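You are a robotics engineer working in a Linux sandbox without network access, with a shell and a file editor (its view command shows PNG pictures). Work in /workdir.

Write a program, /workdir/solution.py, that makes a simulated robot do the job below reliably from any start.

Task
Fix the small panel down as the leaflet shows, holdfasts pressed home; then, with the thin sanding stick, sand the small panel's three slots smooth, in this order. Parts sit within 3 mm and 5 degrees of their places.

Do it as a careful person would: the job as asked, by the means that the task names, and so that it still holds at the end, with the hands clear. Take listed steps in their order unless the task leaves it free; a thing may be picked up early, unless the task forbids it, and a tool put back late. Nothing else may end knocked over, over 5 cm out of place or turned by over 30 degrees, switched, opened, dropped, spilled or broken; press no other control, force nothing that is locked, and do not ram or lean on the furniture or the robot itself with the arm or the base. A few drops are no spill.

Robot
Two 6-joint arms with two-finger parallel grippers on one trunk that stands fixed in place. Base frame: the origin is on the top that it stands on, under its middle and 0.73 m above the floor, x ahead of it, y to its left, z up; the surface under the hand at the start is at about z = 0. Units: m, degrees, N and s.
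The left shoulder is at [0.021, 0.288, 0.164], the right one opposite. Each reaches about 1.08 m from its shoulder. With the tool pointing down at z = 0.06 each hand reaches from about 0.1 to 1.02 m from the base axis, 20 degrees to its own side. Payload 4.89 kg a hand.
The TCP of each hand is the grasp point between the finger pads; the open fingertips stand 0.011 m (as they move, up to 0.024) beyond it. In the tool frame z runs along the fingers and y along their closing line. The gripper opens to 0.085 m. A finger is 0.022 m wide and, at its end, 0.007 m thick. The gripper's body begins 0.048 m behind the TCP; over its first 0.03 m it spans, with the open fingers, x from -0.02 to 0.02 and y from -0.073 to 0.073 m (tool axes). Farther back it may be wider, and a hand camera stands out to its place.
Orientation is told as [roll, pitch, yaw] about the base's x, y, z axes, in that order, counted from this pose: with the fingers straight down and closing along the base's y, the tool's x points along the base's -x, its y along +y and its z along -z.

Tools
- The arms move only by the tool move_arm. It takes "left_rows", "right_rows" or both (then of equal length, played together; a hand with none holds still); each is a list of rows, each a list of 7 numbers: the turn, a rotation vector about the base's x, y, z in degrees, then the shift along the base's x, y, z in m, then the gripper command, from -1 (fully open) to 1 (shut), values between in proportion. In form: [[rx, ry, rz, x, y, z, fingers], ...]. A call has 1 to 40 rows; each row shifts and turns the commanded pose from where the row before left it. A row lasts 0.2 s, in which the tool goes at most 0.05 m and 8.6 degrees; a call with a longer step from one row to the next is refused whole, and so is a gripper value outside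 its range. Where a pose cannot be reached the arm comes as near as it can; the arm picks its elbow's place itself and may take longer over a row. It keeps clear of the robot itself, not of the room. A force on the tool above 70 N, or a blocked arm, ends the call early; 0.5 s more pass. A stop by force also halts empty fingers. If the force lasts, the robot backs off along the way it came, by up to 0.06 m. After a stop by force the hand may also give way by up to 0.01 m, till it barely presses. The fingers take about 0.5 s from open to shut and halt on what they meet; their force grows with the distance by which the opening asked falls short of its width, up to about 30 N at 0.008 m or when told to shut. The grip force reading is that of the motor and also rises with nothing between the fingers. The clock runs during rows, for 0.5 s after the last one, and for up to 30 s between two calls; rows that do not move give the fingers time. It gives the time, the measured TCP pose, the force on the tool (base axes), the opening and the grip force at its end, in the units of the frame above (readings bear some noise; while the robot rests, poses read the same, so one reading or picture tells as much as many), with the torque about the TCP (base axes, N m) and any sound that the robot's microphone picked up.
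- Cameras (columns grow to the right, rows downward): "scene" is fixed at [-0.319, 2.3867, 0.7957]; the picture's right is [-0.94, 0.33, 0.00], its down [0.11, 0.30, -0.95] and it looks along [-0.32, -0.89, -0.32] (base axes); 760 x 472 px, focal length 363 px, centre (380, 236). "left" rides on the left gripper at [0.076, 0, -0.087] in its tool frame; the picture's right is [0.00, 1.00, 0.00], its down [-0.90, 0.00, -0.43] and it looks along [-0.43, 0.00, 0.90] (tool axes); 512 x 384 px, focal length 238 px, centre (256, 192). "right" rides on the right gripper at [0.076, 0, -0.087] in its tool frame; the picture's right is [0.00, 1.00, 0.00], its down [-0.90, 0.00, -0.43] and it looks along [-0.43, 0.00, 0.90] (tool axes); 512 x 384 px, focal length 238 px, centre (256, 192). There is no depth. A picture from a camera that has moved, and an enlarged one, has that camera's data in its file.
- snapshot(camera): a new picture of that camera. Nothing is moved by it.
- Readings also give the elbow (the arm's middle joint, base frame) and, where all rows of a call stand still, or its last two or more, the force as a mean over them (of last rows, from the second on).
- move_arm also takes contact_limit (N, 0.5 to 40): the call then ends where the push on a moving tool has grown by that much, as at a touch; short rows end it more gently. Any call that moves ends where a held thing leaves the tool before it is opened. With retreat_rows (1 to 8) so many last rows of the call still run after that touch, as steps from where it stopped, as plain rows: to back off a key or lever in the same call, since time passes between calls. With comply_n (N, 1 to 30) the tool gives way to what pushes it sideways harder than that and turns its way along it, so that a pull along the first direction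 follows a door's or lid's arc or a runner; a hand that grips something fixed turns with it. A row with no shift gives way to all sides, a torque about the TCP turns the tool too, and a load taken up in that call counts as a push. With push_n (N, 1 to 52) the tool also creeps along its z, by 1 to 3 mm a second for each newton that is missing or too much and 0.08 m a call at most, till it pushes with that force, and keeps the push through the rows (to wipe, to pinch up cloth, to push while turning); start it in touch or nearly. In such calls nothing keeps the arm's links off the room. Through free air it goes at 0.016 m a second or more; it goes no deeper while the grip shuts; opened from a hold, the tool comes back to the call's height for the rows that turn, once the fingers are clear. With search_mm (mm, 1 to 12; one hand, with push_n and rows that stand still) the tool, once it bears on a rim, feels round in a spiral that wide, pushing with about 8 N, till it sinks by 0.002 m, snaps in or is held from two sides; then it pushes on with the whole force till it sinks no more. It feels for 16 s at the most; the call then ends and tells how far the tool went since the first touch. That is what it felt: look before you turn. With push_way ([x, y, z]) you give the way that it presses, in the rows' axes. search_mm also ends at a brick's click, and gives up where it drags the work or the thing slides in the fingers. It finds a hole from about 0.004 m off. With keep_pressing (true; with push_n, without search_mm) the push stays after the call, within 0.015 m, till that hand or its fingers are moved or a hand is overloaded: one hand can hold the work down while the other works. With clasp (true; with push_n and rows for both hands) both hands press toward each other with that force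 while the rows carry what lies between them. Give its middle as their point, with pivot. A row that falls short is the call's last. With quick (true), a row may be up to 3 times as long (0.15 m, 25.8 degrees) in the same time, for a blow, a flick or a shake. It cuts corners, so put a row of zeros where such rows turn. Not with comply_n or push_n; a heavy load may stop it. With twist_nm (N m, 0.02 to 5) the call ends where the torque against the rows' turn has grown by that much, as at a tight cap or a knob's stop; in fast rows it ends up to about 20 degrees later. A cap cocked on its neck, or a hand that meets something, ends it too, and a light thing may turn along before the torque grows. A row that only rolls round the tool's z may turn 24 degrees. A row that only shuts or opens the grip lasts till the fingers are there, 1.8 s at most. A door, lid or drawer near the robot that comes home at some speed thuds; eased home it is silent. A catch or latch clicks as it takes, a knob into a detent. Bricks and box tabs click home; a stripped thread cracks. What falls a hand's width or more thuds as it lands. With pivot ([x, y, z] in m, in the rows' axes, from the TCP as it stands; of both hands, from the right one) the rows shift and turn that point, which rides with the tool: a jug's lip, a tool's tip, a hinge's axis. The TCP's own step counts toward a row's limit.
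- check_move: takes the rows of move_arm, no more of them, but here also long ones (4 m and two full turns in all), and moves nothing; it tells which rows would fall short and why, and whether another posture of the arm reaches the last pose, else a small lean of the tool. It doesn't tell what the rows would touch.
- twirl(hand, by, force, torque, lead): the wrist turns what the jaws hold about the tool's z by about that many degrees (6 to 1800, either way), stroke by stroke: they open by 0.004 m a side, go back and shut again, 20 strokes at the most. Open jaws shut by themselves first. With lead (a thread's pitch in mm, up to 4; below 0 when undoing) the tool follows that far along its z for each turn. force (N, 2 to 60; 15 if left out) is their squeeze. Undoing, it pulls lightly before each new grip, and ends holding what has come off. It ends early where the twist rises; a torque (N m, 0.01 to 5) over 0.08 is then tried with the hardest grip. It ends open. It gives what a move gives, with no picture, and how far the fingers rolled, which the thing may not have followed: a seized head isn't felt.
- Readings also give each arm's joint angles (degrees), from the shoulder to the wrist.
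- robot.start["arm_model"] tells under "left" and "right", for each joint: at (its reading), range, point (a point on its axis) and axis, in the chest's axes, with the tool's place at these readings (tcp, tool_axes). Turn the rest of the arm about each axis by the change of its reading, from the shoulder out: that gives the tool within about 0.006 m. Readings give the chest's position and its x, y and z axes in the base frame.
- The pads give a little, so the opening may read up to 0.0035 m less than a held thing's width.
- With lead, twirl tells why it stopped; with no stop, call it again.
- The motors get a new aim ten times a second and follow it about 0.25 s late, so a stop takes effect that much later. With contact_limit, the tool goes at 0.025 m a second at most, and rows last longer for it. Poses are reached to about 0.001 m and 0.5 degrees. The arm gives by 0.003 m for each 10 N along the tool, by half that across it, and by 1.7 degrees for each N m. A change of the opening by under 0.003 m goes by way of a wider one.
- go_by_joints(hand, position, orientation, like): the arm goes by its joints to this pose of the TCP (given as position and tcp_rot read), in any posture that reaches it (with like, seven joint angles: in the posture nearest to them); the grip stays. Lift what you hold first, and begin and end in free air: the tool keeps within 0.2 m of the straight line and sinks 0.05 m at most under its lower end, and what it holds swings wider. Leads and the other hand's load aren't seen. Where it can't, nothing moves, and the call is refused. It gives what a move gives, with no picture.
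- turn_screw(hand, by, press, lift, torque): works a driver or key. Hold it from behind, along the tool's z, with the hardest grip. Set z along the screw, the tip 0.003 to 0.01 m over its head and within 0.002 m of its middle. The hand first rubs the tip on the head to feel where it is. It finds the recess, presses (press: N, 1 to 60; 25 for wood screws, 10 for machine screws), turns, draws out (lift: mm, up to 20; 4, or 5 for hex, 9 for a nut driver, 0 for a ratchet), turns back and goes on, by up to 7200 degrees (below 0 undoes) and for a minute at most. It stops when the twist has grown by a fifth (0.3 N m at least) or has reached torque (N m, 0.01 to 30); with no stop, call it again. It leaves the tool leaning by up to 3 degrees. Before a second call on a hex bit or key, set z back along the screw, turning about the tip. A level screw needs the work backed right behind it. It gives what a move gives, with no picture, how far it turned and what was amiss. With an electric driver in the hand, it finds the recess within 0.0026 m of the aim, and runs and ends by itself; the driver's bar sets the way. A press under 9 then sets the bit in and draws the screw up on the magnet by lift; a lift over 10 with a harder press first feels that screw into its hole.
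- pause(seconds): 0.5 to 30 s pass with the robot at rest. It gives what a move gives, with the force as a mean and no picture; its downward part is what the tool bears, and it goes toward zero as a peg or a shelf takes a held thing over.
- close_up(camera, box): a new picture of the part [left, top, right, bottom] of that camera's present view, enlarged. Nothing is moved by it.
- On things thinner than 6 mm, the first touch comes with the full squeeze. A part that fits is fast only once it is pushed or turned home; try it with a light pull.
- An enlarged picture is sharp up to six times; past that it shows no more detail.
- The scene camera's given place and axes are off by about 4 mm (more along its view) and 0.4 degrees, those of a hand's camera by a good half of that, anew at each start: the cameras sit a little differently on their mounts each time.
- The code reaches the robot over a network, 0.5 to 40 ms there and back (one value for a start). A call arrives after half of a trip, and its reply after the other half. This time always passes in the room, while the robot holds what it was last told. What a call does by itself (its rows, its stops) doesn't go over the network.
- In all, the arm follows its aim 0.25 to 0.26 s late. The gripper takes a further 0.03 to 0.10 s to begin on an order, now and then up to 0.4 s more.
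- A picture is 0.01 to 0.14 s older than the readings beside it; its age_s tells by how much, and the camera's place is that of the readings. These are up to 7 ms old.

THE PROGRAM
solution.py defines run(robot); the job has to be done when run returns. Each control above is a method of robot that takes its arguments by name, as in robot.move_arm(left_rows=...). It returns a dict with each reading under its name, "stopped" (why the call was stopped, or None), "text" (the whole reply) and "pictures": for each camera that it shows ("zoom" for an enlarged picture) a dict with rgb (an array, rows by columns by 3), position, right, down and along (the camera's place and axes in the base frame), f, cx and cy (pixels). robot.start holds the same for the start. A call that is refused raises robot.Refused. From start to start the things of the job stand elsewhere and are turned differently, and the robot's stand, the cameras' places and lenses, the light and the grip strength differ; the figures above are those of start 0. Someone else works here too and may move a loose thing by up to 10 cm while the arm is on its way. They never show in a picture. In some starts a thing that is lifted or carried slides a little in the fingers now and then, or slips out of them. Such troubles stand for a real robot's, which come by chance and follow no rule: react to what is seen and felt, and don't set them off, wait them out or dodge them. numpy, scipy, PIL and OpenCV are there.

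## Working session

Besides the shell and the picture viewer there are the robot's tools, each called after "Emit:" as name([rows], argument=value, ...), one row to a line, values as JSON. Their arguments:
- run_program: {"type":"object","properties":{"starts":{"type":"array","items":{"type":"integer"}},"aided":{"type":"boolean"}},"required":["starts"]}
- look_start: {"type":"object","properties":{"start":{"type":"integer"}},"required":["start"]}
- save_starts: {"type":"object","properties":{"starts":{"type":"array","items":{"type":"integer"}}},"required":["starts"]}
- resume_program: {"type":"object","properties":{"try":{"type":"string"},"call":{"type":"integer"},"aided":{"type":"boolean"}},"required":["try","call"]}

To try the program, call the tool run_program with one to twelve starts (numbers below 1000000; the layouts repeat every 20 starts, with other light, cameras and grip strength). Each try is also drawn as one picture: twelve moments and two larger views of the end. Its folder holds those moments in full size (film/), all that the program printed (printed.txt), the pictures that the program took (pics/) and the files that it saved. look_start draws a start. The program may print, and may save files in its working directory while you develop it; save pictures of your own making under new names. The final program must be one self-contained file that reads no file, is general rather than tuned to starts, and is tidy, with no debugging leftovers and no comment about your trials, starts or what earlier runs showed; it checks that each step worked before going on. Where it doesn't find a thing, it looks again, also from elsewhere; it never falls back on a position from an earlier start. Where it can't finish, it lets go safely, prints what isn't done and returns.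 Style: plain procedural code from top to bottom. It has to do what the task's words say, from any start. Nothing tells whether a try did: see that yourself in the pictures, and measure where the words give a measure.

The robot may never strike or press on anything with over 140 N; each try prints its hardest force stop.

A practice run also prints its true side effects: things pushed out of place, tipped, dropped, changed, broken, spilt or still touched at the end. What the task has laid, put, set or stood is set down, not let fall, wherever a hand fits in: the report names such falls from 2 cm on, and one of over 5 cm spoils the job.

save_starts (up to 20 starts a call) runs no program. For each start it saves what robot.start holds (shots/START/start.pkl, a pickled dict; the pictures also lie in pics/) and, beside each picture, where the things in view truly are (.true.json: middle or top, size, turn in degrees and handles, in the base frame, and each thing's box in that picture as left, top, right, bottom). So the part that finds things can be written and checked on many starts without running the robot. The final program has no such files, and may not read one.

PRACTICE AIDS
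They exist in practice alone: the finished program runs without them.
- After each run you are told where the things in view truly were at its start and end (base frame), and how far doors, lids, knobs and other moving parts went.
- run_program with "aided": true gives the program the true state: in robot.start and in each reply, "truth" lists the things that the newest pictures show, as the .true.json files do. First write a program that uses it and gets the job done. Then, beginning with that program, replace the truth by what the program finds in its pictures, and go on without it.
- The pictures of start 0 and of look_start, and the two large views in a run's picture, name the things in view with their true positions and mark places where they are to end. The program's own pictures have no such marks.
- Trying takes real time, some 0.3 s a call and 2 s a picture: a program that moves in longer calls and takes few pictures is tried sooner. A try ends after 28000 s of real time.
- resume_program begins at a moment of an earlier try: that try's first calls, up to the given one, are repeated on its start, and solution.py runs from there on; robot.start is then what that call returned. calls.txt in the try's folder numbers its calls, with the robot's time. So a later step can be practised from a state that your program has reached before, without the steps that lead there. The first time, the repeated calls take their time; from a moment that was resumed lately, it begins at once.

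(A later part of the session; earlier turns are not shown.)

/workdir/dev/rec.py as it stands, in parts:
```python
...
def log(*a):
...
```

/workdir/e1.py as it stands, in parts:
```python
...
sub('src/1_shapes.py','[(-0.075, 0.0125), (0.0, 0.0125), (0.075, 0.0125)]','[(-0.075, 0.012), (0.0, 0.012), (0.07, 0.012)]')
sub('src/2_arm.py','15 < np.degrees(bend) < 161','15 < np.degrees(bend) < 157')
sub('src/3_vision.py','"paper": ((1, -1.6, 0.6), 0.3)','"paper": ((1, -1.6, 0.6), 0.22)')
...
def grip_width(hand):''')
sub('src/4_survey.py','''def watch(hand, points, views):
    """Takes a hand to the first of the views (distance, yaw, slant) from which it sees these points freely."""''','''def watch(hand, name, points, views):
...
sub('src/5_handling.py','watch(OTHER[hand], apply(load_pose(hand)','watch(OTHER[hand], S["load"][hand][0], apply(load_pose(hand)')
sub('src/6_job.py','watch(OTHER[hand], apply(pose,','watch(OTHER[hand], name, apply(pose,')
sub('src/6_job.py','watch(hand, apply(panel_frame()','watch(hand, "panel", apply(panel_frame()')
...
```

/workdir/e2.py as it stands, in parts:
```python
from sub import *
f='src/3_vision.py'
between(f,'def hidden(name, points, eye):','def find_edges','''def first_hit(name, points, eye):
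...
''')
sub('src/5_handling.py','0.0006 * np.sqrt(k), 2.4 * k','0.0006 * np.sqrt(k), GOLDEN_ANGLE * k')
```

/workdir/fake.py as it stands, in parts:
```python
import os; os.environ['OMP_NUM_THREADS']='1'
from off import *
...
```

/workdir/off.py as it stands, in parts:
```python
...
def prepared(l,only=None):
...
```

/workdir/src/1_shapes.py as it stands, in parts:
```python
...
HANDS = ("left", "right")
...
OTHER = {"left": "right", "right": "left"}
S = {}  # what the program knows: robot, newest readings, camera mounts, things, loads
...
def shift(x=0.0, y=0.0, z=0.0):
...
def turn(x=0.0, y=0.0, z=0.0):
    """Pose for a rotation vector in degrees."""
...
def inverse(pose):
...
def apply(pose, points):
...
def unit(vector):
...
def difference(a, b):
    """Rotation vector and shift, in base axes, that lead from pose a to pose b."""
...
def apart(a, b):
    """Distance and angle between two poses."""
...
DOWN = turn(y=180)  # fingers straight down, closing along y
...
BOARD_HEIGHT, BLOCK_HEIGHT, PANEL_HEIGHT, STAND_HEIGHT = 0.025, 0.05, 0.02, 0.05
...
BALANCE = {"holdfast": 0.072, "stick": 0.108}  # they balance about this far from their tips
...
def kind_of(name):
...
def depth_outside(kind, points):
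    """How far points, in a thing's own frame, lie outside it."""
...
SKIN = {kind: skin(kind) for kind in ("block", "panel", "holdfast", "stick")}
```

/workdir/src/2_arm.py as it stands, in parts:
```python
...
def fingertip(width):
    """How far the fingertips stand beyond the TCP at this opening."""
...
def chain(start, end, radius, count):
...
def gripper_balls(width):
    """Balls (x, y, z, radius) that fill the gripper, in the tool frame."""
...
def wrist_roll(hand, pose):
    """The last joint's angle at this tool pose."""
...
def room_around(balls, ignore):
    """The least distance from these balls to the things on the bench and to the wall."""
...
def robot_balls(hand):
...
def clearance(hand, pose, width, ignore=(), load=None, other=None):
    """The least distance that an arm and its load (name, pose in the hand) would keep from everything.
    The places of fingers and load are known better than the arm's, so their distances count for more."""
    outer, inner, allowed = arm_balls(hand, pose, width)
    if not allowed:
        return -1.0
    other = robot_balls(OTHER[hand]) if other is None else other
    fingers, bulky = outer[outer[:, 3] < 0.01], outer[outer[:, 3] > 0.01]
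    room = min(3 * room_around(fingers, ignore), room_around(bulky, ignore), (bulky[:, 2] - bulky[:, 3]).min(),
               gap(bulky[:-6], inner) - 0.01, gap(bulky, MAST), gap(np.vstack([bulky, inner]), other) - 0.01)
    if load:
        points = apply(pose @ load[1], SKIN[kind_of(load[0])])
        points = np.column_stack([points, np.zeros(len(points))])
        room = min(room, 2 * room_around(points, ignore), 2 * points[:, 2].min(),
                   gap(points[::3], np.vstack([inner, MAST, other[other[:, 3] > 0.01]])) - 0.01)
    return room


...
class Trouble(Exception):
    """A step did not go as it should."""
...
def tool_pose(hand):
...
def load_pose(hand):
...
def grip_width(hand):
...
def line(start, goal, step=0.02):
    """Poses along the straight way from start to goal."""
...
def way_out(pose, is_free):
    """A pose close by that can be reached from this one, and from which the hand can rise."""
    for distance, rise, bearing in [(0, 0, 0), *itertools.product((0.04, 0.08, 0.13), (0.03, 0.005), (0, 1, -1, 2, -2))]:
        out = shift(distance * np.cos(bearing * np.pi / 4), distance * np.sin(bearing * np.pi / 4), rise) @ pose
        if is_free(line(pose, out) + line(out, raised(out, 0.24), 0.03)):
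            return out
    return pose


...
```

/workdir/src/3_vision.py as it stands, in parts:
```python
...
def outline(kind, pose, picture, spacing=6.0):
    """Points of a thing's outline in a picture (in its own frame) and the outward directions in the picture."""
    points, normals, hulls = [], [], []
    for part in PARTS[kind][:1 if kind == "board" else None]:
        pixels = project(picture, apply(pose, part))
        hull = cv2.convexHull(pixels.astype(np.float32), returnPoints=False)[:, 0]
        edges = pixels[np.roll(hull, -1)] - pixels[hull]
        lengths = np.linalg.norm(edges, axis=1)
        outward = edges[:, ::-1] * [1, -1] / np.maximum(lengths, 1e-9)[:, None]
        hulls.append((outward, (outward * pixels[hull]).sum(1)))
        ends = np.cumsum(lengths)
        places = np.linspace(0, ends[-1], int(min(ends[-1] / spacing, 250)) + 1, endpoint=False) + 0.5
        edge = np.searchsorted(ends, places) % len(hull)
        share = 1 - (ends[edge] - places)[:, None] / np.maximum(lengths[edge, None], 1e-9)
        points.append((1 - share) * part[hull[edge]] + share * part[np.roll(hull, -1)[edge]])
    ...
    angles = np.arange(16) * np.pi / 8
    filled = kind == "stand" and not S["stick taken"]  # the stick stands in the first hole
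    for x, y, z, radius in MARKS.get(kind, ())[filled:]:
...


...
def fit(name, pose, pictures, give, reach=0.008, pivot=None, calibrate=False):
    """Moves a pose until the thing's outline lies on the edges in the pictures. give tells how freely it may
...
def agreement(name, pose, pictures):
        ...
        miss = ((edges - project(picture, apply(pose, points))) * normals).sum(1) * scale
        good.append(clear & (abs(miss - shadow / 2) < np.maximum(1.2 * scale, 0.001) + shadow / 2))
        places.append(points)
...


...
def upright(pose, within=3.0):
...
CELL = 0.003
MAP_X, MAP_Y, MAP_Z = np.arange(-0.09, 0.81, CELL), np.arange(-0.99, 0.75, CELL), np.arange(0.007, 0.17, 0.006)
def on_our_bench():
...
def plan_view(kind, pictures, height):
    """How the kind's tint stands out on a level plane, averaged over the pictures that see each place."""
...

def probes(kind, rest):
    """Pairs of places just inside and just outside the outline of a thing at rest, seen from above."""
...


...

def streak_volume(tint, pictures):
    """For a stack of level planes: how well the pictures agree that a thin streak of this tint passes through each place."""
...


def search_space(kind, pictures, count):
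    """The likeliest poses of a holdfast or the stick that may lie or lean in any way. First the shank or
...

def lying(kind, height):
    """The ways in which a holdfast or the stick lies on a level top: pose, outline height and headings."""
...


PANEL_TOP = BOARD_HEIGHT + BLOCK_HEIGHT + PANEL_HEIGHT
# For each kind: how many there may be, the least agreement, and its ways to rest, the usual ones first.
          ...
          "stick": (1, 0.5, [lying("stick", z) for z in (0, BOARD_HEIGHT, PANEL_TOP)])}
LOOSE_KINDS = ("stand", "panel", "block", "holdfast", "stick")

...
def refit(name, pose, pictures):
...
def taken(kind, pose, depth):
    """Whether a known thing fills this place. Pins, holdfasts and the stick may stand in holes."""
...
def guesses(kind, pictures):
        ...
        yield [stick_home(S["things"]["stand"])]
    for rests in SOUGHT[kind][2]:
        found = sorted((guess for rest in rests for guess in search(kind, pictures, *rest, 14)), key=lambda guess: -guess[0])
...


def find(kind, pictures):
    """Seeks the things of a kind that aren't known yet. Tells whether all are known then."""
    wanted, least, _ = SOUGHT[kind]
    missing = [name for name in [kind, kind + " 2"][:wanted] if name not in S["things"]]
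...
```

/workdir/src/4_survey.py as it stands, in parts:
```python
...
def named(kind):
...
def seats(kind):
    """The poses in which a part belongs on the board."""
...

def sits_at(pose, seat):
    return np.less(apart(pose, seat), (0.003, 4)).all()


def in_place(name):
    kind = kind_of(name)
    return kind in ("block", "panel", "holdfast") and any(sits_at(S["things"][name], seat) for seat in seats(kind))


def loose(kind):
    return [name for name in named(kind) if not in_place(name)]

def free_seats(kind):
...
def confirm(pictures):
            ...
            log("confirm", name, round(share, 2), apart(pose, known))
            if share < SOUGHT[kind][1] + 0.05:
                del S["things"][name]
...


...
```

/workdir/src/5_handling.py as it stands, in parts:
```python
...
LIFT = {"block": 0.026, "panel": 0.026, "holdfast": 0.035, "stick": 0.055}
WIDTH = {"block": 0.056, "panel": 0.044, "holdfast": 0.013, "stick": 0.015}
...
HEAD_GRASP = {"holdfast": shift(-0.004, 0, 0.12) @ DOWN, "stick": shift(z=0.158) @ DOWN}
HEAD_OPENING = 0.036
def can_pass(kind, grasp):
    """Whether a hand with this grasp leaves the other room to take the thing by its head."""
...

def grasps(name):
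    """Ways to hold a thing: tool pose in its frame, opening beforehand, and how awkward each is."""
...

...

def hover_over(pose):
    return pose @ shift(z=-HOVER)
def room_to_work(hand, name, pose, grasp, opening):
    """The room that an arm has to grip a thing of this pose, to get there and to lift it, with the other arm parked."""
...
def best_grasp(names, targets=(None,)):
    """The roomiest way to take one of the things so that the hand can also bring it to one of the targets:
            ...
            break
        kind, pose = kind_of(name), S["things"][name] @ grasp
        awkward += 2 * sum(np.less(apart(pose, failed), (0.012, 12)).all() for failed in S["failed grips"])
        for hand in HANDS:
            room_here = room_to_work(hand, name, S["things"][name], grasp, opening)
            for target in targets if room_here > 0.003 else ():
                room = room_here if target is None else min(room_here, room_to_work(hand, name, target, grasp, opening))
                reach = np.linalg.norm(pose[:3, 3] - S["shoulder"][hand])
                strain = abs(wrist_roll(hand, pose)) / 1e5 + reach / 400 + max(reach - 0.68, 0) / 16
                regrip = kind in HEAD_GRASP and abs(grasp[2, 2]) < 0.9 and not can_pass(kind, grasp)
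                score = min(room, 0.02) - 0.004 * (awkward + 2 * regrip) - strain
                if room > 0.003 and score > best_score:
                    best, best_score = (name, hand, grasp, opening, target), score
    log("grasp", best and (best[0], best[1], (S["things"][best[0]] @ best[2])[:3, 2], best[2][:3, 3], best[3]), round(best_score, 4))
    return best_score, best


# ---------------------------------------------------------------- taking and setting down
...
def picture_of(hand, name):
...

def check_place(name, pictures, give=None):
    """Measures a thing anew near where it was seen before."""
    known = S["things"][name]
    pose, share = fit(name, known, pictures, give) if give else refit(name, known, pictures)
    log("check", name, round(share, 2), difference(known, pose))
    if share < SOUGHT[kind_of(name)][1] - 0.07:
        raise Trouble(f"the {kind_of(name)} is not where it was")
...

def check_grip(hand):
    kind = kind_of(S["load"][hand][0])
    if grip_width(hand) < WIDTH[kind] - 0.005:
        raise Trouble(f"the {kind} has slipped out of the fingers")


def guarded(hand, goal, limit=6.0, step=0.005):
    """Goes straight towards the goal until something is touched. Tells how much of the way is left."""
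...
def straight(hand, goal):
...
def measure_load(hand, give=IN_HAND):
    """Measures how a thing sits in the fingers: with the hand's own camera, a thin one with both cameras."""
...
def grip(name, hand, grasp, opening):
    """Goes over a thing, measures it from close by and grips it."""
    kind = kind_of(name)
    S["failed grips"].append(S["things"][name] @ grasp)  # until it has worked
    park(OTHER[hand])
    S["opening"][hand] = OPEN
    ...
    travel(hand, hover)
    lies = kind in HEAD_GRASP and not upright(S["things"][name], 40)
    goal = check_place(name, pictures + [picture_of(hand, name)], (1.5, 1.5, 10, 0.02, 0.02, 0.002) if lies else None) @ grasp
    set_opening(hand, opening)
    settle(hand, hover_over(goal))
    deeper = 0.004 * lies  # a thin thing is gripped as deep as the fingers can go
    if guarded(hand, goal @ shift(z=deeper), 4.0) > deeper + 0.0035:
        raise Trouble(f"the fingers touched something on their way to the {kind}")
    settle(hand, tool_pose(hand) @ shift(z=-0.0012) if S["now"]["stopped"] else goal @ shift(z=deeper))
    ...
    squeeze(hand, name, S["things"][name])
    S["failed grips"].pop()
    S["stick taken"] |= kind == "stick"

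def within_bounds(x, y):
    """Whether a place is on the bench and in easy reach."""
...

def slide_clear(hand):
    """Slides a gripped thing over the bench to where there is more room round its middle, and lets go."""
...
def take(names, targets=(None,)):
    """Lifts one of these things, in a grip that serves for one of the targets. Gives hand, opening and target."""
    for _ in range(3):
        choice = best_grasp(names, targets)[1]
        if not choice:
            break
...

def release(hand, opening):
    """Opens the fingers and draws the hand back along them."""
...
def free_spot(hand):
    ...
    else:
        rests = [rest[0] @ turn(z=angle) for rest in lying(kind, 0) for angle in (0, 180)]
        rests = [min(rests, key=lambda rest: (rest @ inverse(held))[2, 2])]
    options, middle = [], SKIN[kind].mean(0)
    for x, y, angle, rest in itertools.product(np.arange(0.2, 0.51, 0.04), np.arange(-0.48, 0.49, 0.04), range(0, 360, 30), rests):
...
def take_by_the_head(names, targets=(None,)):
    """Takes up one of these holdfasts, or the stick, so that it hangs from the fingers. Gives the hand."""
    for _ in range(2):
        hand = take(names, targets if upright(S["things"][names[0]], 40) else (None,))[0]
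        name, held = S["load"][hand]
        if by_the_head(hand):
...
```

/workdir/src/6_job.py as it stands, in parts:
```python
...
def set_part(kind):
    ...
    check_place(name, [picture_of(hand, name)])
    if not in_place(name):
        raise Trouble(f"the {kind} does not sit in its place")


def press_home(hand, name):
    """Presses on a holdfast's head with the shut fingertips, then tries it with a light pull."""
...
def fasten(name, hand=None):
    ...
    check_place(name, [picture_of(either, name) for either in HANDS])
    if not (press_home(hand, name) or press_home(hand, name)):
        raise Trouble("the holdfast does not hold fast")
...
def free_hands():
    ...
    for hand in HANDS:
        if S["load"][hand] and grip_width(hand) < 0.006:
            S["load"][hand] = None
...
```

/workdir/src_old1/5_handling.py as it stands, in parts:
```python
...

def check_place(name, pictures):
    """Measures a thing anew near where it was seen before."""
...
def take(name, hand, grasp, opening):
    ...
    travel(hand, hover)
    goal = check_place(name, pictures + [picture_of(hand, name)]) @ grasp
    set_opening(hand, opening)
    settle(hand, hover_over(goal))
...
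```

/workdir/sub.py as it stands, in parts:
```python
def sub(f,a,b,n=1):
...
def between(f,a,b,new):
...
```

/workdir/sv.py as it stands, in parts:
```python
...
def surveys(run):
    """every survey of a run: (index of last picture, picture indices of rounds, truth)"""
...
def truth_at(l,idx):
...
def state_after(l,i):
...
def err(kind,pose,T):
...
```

```bash
cd /workdir && cat > e3.py <<'E'
from sub import *
f='src/3_vision.py'
sub(f,'''abs(miss - shadow / 2) < np.maximum(1.2 * scale, 0.001) + shadow / 2))''','''abs(miss - shadow / 2) < np.maximum(1.2 * scale, 0.001 + shadow / 2)))''')
between(f,'def lying(kind, height):','PANEL_TOP =','')
between(f,'PANEL_TOP =','LOOSE_KINDS','''# For each kind: how many there may be, the least agreement, and the ways in which it stands flat, the usual
# one first: height of its origin, height of its outline and headings.
SOUGHT = {"board": (1, 0.5, [(BOARD_HEIGHT, BOARD_HEIGHT, range(-30, 31, 3))]),
          "leaflet": (2, 0.45, [(0, 0, range(-30, 31, 3))]),
          "stand": (1, 0.5, [(0, STAND_HEIGHT, range(0, 360, 4))]),
          "panel": (1, 0.55, [(z, z + PANEL_HEIGHT, range(0, 180, 3)) for z in (0, 0.03, 0.075)]),
          "block": (2, 0.5, [(z, z + BLOCK_HEIGHT, range(0, 180, 5)) for z in (0, 0.025, 0.04)]),
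          "holdfast": (2, 0.68, []), "stick": (1, 0.55, [])}
''')
between(f,'def probes(kind, rest):','def streak_volume','''def probes(kind):
    """Pairs of places just inside and just outside the outline of a thing that stands flat, seen from above."""
    if kind == "leaflet":
        return [((-0.087, y), (-0.106, y)) for y in np.linspace(-0.2, 0.2, 24)]
    above = {"hand": "left", "given": shift(z=10) @ turn(x=180) @ inverse(S["mount"]["left"]), "f": 1e4, "centre": np.zeros(2)}
    points, normals = outline(kind, np.eye(4), above, 14 if kind == "block" else 30)
    inner = 0.005 if kind == "stand" else 0.006
    return [(point - inner * normal, point + 0.008 * normal) for point, normal in zip(points[:, :2], normals * [1, -1])]


def search_level(kind, pictures, level, height, headings, count):
    """The likeliest poses of a thing that stands flat at some level, with its outline at the given height."""
    view, margin = plan_view(kind, pictures, height), 75
    padded = np.pad(view, margin, constant_values=np.nan)
    best, best_heading = np.zeros(view.shape, np.float32), np.zeros(view.shape)
    pairs = np.array(probes(kind))
    for angle in headings:
        score = np.zeros(view.shape, np.float32)
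        for pair in np.rint(pairs @ turn(z=angle)[:2, :2].T / CELL).astype(int) + margin:
            inside, outside = (padded[i:i + view.shape[0], j:j + view.shape[1]] for i, j in pair)
            score += np.fmax(np.minimum(inside - outside, 1), -0.1)
        best_heading[score > best] = angle
        best = np.maximum(best, score)
    if kind not in ("board", "leaflet"):
        best *= on_our_bench()
    poses = []
    for _ in range(14):
        i, j = np.unravel_index(best.argmax(), best.shape)
        poses.append(shift(MAP_X[i], MAP_Y[j], level) @ turn(z=best_heading[i, j]))
        best[max(i - 8, 0):i + 9, max(j - 8, 0):j + 9] = 0
    return [pose for pose in poses if not taken(kind, pose, 0.018)][:count]


''')
between(f,'    for rests in SOUGHT[kind][2]:','\n\ndef find(','''    for way in SOUGHT[kind][2]:
        yield search_level(kind, pictures, *way, 8 if kind == "leaflet" else 4)
    if kind in BALANCE:
        yield search_space(kind, pictures, 14)
    if kind == "holdfast":
        yield [seat @ turn(z=angle) for seat in free_seats(kind) for angle in range(0, 360, 20)]
''')
f='src/5_handling.py'
between(f,'def grasps(name):','def hover_over','''def fits_round(kind, grasp, opening):
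    """Whether the open gripper gets to a grasp without touching the thing itself."""
    balls = gripper_balls(opening)
    return all((depth_outside(kind, apply(grasp @ shift(z=z), balls[:, :3])) - balls[:, 3]).min() > 0.002
               for z in (0.004, -0.006, -0.016, -0.03))


def side_grasps(kind, pose, hand, corner):
    """Ways to hold a thin thing across its length, with the fingertips just past its axis."""
    across = unit(np.cross(pose[2, :3], [0, 0, 1]))
    level = np.eye(4)
    level[:3, :3] = np.column_stack([[0, 0, 1], across, np.cross([0, 0, 1], across)])
    offsets = (0, -0.006, 0.005, -0.014, -0.03, -0.045, -0.06) + ((0.015,) if kind == "holdfast" else (-0.09, 0.03, 0.055, 0.08))
    for off, spare, lean in itertools.product(offsets, (0.021, 0.011), (0, 10, -10, 25, -25, 50, -50)):
        tip = shift(z=BALANCE[kind] + off) @ level @ turn(x=lean) @ shift(z=corner - 0.003)
        awkward = min(abs(off) * 200, 5.5) + (spare < 0.02) + np.sqrt(abs(lean)) * 0.8
        yield tip @ hand @ shift(z=-fingertip(WIDTH[kind])), WIDTH[kind] + spare, awkward


def grasps(name):
    """Ways to hold a thing: tool pose in its frame, opening beforehand, and how awkward each is."""
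    kind, pose = kind_of(name), S["things"][name]
    for flip, tilt in itertools.product((0, 180), (0, 15, -15, 30, -30, 45, -45, 58, -58)):
        hand = turn(z=flip) @ turn(y=tilt) @ DOWN
        corner = 0.011 * np.sin(np.radians(abs(tilt)))
        if kind == "block":
            for x, opening in itertools.product((0, 0.02, -0.02, 0.04, -0.04), (0.074, 0.064)):
                yield shift(x, 0, 0.047) @ hand, opening, abs(tilt) / 30 + abs(x) * 30 + (opening < 0.07)
        if kind == "panel" and abs(tilt) <= 30:
            for y in (-0.033, 0.033):
                yield shift(0, y, 0.003 + corner) @ hand @ shift(z=-fingertip(WIDTH[kind])), 0.054, abs(tilt) / 15
        if kind in HEAD_GRASP and upright(pose, 60) and abs(tilt) <= 15 and (kind == "stick" or flip == 0):
            yield HEAD_GRASP[kind] @ inverse(DOWN) @ hand, HEAD_OPENING, abs(tilt) / 5
        if kind in HEAD_GRASP and not upright(pose, 10):
            for grasp, opening, awkward in side_grasps(kind, pose, hand, corner):
                yield grasp, opening, awkward + abs(tilt) / 15


def from_the_side(kind, grasp):
    return kind in HEAD_GRASP and abs(grasp[2, 2]) < 0.9


def off_balance(kind, grasp):
    """Whether a grasp is only good for sliding a holdfast, since it would swing down if lifted."""
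    return kind == "holdfast" and from_the_side(kind, grasp) and apply(grasp, (0, 0, 0.024))[2] < BALANCE[kind] - 0.024


''')
between(f,'        kind, pose = kind_of(name), S["things"][name] @ grasp\n','    log("grasp"','''        kind, pose = kind_of(name), S["things"][name] @ grasp
        if from_the_side(kind, grasp):
            if pose[2, 2] > 0.1 or not fits_round(kind, grasp, opening):
                continue
            awkward += 2 * (not can_pass(kind, grasp))
        awkward += 3 * sum(np.less(apart(pose, failed), (0.015, 12)).all() for failed in S["failed grips"])
        for hand in HANDS if 0.02 - 0.004 * awkward > best_score else ():
            room_here = room_to_work(hand, name, S["things"][name], grasp, opening)
            for target in () if room_here < 0.003 else (None,) if from_the_side(kind, grasp) else targets:
                room = room_here if target is None else min(room_here, room_to_work(hand, name, target, grasp, opening))
                reach = np.linalg.norm(pose[:3, 3] - S["shoulder"][hand])
                strain = abs(wrist_roll(hand, pose)) / 1e5 + reach / 400 + max(reach - 0.68, 0) / 16
                score = min(room, 0.02) - 0.004 * awkward - strain
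                if room > 0.003 and score > best_score:
                    best, best_score = (name, hand, grasp, opening, target), score
''')
sub(f,'''    lies = kind in HEAD_GRASP and not upright(S["things"][name], 40)
    goal = check_place(name, pictures + [picture_of(hand, name)], (1.5, 1.5, 10, 0.02, 0.02, 0.002) if lies else None) @ grasp
''','''    goal = check_place(name, pictures + [picture_of(hand, name)]) @ grasp
''')
sub(f,'''    deeper = 0.004 * lies  # a thin thing is gripped as deep as the fingers can go
    if guarded(hand, goal @ shift(z=deeper), 4.0) > deeper + 0.0035:
''','''    deeper = 0.0065 * from_the_side(kind, grasp)  # a thin thing is gripped as deep as the fingers can go
    if guarded(hand, goal @ shift(z=deeper), 4.0) > max(deeper + 0.001, 0.0035):
''')
sub(f,'''def check_place(name, pictures, give=None):''','''def check_place(name, pictures):''')
sub(f,'''fit(name, known, pictures, give) if give else refit(name, known, pictures)''','refit(name, known, pictures)')
sub(f,'''    if share < SOUGHT[kind_of(name)][1] - 0.07:''','''    if share < 0.8 * SOUGHT[kind_of(name)][1]:''')
sub(f,'''    S["failed grips"].pop()
''','')
sub(f,'''    S["failed grips"].append(S["things"][name] @ grasp)  # until it has worked
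''','')
between(f,'def slide_clear(hand):','def release(','''def first_free(hand, ways):
    """The first of these ways, each a list of tool poses, that leaves hand and load no less room than they have."""
    start, other = shift(z=0.0015) @ tool_pose(hand), robot_balls(OTHER[hand])

    def room(tool):
        return clearance(hand, tool, grip_width(hand), load=S["load"][hand], other=other)

    least = min(room(start) - 0.002, 0.006)
    for stops in ways:
        if all(room(tool) > least for a, b in zip([start] + stops, stops) for tool in line(a, b, 0.006)):
            log("way", difference(start, stops[0]))
            return stops
    release(hand, grip_width(hand) + 0.01)
    raise Trouble("there is no way out for the gripped thing")


def slide_clear(hand):
    """Slides a gripped thing to where there is more room round its middle, and lets go."""
    (name, held), start = S["load"][hand], shift(z=0.0015) @ tool_pose(hand)
    options = []
    for distance, bearing, angle in itertools.product((0.02, 0.04, 0.07, 0.1, 0.14), np.arange(12) * np.pi / 6, (0, -25, 25)):
        goal = shift(*start[:3, 3] + [distance * np.cos(bearing), distance * np.sin(bearing), 0]) @ turn(z=angle) @ shift(*-start[:3, 3]) @ start
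        middle = apply(goal @ held, (0, 0, BALANCE[kind_of(name)]))
        if within_bounds(*middle[:2]):
            headroom = room_around(chain(middle, middle + [0, 0, 0.25], np.linspace(0, 0.06, 6), 6), ())
            options.append((min(headroom, 0.05) - distance / 6 - abs(angle) / 5000, [goal]))
    guarded(hand, first_free(hand, [way for _, way in sorted(options, key=lambda option: -option[0])])[0], 5.0)
    guarded(hand, shift(z=-tool_pose(hand)[2, 3]) @ tool_pose(hand), 4.0, 0.003)
    release(hand, 0.025)


def draw_out(hand):
    """Draws a thin thing out from under or between others, as far as is needed to lift it."""
    start, along = shift(z=0.0015) @ tool_pose(hand), load_pose(hand)[:3, 2]
    ways = [along, -along] + [np.array([np.cos(bearing), np.sin(bearing), 0.04]) for bearing in np.arange(12) * np.pi / 6]
    outs = [start] + [shift(*distance * way) @ start for distance in (0.02, 0.045, 0.075, 0.11) for way in ways]
    out = first_free(hand, [[out, shift(z=0.09) @ out] for out in outs])[0]
    if out is not start:
        guarded(hand, out, 8.0)


def take(names, targets=(None,)):
    """Lifts one of these things, in a grip that serves for one of the targets. Gives hand, opening and target."""
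    for _ in range(3):
        choice = best_grasp(names, targets)[1]
        if not choice:
            break
        name, hand, grasp, opening, target = choice
        kind = kind_of(name)
        S["failed grips"].append(S["things"][name] @ grasp)  # until it has worked
        grip(name, hand, grasp, opening)
        if off_balance(kind, grasp):
            slide_clear(hand)
            continue
        if kind in HEAD_GRASP:
            draw_out(hand)
        straight(hand, shift(z=LIFT[kind]) @ tool_pose(hand))
        check_grip(hand)
        S["failed grips"].pop()
        if kind not in HEAD_GRASP:
            measure_load(hand)
        return hand, opening, target
    raise Trouble(f"there is no way to grip the {kind_of(names[0])}")


''')
sub(f,'''        rests = [rest[0] @ turn(z=angle) for rest in lying(kind, 0) for angle in (0, 180)]
        rests = [min(rests, key=lambda rest: (rest @ inverse(held))[2, 2])]
''','''        rests = [shift(z=0.008) @ turn(x=90) @ turn(z=angle) for angle in range(0, 360, 180 if kind == "holdfast" else 90)]
        rests = [min(rests, key=lambda rest: (rest @ inverse(held))[2, 2])]
''')
sub(f,'''    for _ in range(2):
        hand = take(names, targets if upright(S["things"][names[0]], 40) else (None,))[0]
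''','''    for _ in range(3):
        hand = take(names, targets)[0]
''')
sub(f,'''def check_grip(hand):
    kind = kind_of(S["load"][hand][0])
    if grip_width(hand) < WIDTH[kind] - 0.005:
        raise Trouble(f"the {kind} has slipped out of the fingers")
''','''def has_slipped(hand):
    return grip_width(hand) < WIDTH[kind_of(S["load"][hand][0])] - 0.005


def check_grip(hand):
    if has_slipped(hand):
        raise Trouble(f"the {kind_of(S['load'][hand][0])} has slipped out of the fingers")
''')
sub('src/6_job.py','''        if S["load"][hand] and grip_width(hand) < 0.006:''','''        if S["load"][hand] and has_slipped(hand):''')
sub('src/2_arm.py','''room_around(bulky, ignore), (bulky[:, 2] - bulky[:, 3]).min(),
''','''room_around(bulky, ignore), (bulky[:, 2] - bulky[:, 3]).min(),
               0.006 + 8 * (fingers[:, 2] - fingers[:, 3]).min(),
''')
sub('src/2_arm.py','(0, 1, -1, 2, -2))]','(0, 1, -1, 2, -2, 4))]')
sub('src/4_survey.py','''def sits_at(pose, seat):
    return np.less(apart(pose, seat), (0.003, 4)).all()


def in_place(name):
    kind = kind_of(name)
    return kind in ("block", "panel", "holdfast") and any(sits_at(S["things"][name], seat) for seat in seats(kind))
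''','''def in_place(name):
    kind = kind_of(name)
    if kind not in ("block", "panel", "holdfast"):
        return False
    middle = shift(*SKIN[kind].mean(0))
    return any(np.less(apart(S["things"][name] @ middle, seat @ middle), (0.003, 4)).all() for seat in seats(kind))
''')
sub('src/4_survey.py','if share < SOUGHT[kind][1] + 0.05:','if share < SOUGHT[kind][1]:')
sub('src/6_job.py','''    if not (press_home(hand, name) or''','''    if not in_place(name):
        raise Trouble("the holdfast does not stand right in its hole")
    if not (press_home(hand, name) or''')
E
python3 e3.py && ./build.sh dev/keep.py dev/rec.py && cat > t16.py <<'E'
import os; os.environ['OMP_NUM_THREADS']='1'
from sv import *
import sys
D=[]; C.log=lambda *a:D.append(a)
for a in sys.argv[1:]:
    run,*which=a.split(':'); l,sv=surveys('runs/'+run)
    for k,idx in enumerate(sv):
        if which and str(k) not in which: continue
        st=state_after(l,idx[-1]); S.update(st); P=list(prepared(l[:idx[-1]+1],set(idx[:7])).values()); T=truth_at(l,idx)
        S['load']={h:None for h in C.HANDS}; S['stick taken']=l[idx[0]][2]['S']['stick taken']
        keep=[n for n in S['things'] if C.kind_of(n) in('board','leaflet') or (k and n in l[idx[0]][2]['S']['things'] and C.in_place(n))]
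        S['things']={n:S['things'][n] for n in keep}; D.clear(); t=time.time(); out=''
        for kind in C.LOOSE_KINDS:
            ok=C.find(kind,P)
            out+=' |'+kind[:3]+('' if ok else ' MISSING')+' '+','.join('%d'%err(kind,S['things'][n],T) for n in C.named(kind) if n not in keep)+' q'+','.join('%d'%(d[2]*100) for d in D if d[1]==kind and not d[3])[:11]
        print(run,k,out,'%.0fs'%(time.time()-t),flush=True)
E
(python3 t16.py 018_start3:0:2 018_start5:0 018_start6 018_start7 018_start8:0:1:2 018_start9:0:3:6 > o1.txt 2>&1 & python3 t16.py 018_start10:0 018_start11:0:1 018_start12:0:2 018_start13:0 018_start14:0:2:3 018_start15 > o2.txt 2>&1; wait; cat o1.txt o2.txt)
```

```text
018_start3 0  |sta 0 q77,0 |pan 1 q86 |blo 1,0 q92,80 |hol 2,2 q94,83,64,56 |sti 0 q88 20s
018_start3 2  |sta 0 q77 |pan  q |blo  q |hol 2,1 q93,87,56,33 |sti 1 q90 17s
018_start5 0  |sta 1 q74 |pan 1 q93 |blo 0,0 q83,78 |hol 0,1 q93,89,43 |sti 0 q89 16s
018_start6 0  |sta 0 q74,0 |pan 1 q92 |blo 0,0 q94,88 |hol 2,2 q92,91,27,25 |sti 0 q85 19s
018_start7 0  |sta 0 q76 |pan 1 q88 |blo 0,0 q86,81 |hol 1,0 q96,94,27,27 |sti 0 q83 18s
018_start8 0  |sta 0 q78,24,0 |pan 1 q87 |blo 0,0 q86,85 |hol 1,3 q93,85,56,50 |sti 1 q88 21s
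018_start8 1  |sta 0 q79,27,0 |pan  q |blo  q |hol 3 q88,48,25 |sti 1 q87 16s
018_start8 2  |sta 0 q81,44,32 |pan  q |blo  q |hol  q |sti 1 q0,92 13s
018_start9 0  |sta 0 q73 |pan 0 q94 |blo 1,0 q85,85 |hol 2,0 q93,89,51 |sti 0 q81 17s
018_start9 3  |sta 0 q74,0 |pan  q |blo  q |hol 1,2 q93,92,59,55 |sti 0 q82 12s
018_start9 6  |sta 0 q74 |pan  q |blo  q |hol 2,1 q95,90,62,56 |sti 0 q85 13s
018_start10 0  |sta 0 q78 |pan 1 q93 |blo 0,0 q95,84 |hol 1,3 q93,93,60,30 |sti 0 q88 21s
018_start11 0  |sta 0 q69 |pan 1 q86 |blo 1,1 q90,89 |hol 3,0 q89,86,47,38 |sti 0 q83 15s
018_start11 1  |sta 0 q71 |pan  q |blo  q |hol 2 q90,37 |sti 0 q83 12s
018_start12 0  |sta 0 q77,0,0 |pan 0 q88 |blo 0,0 q96,87 |hol MISSING 1 q97,62,45,44 |sti 0 q86 28s
018_start12 2  |sta 0 q79 |pan  q |blo  q |hol 2 q95,32 |sti 0 q86 13s
018_start13 0  |sta 1 q74,0 |pan 0 q90 |blo 2,1 q83,79 |hol MISSING  q56,49,21,19 |sti 1 q83 36s
018_start14 0  |sta 0 q72 |pan 0 q90 |blo 0,0 q79,79 |hol 1,1 q91,91,56,51 |sti 0 q88 17s
018_start14 2  |sta 0 q72 |pan  q |blo  q |hol 2,2 q90,86,65,63 |sti 0 q90 12s
018_start14 3  |sta 0 q72 |pan  q |blo  q |hol 2,2 q90,86,62,60 |sti 0 q86 13s
018_start15 0  |sta 0 q80 |pan 1 q89 |blo 0,1 q89,86 |hol 1,2 q95,95,49,33 |sti 1 q95 17s
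```

```bash
cd /workdir && ls && wc -l src/*.py && cat build.sh && cat t16.py
```

```text
base.py
build.sh
core.py
dbg.py
dev
ds.py
e1.py
e2.py
e3.py
fake.py
lg.py
lv.sh
mont.py
o1.txt
o2.txt
obs.pkl
off.py
pics
plan.py
pm.py
rect.py
runs
sh.py
shots
solution.py
src
src_old1
src_old2
src_old3
start0
state.sh
sub.py
sv.py
t10.py
t11.py
t12.py
t13.py
t14.py
t15.py
t16.py
t2.py
t3.py
t4.py
t5.py
t6.py
t7.py
t8.py
t9.py
tr.sh
v
vw.py
  137 src/1_shapes.py
  266 src/2_arm.py
  413 src/3_vision.py
  167 src/4_survey.py
  446 src/5_handling.py
  320 src/6_job.py
 1749 total
#!/bin/bash
# usage: build.sh [dev tail files...]   (no tails: final program, log lines stripped)
cd /workdir; cat src/*.py > core.py
if [ $# -eq 0 ]; then grep -v '^ *log(' core.py > solution.py; else cat core.py "$@" > solution.py; fi
echo 'log = lambda *a: None' >> core.py
python3 -c "import solution"
import os; os.environ['OMP_NUM_THREADS']='1'
from sv import *
import sys
D=[]; C.log=lambda *a:D.append(a)
for a in sys.argv[1:]:
    run,*which=a.split(':'); l,sv=surveys('runs/'+run)
    for k,idx in enumerate(sv):
        if which and str(k) not in which: continue
        st=state_after(l,idx[-1]); S.update(st); P=list(prepared(l[:idx[-1]+1],set(idx[:7])).values()); T=truth_at(l,idx)
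        S['load']={h:None for h in C.HANDS}; S['stick taken']=l[idx[0]][2]['S']['stick taken']
        keep=[n for n in S['things'] if C.kind_of(n) in('board','leaflet') or (k and n in l[idx[0]][2]['S']['things'] and C.in_place(n))]
        S['things']={n:S['things'][n] for n in keep}; D.clear(); t=time.time(); out=''
        for kind in C.LOOSE_KINDS:
            ok=C.find(kind,P)
            out+=' |'+kind[:3]+('' if ok else ' MISSING')+' '+','.join('%d'%err(kind,S['things'][n],T) for n in C.named(kind) if n not in keep)+' q'+','.join('%d'%(d[2]*100) for d in D if d[1]==kind and not d[3])[:11]
        print(run,k,out,'%.0fs'%(time.time()-t),flush=True)
```

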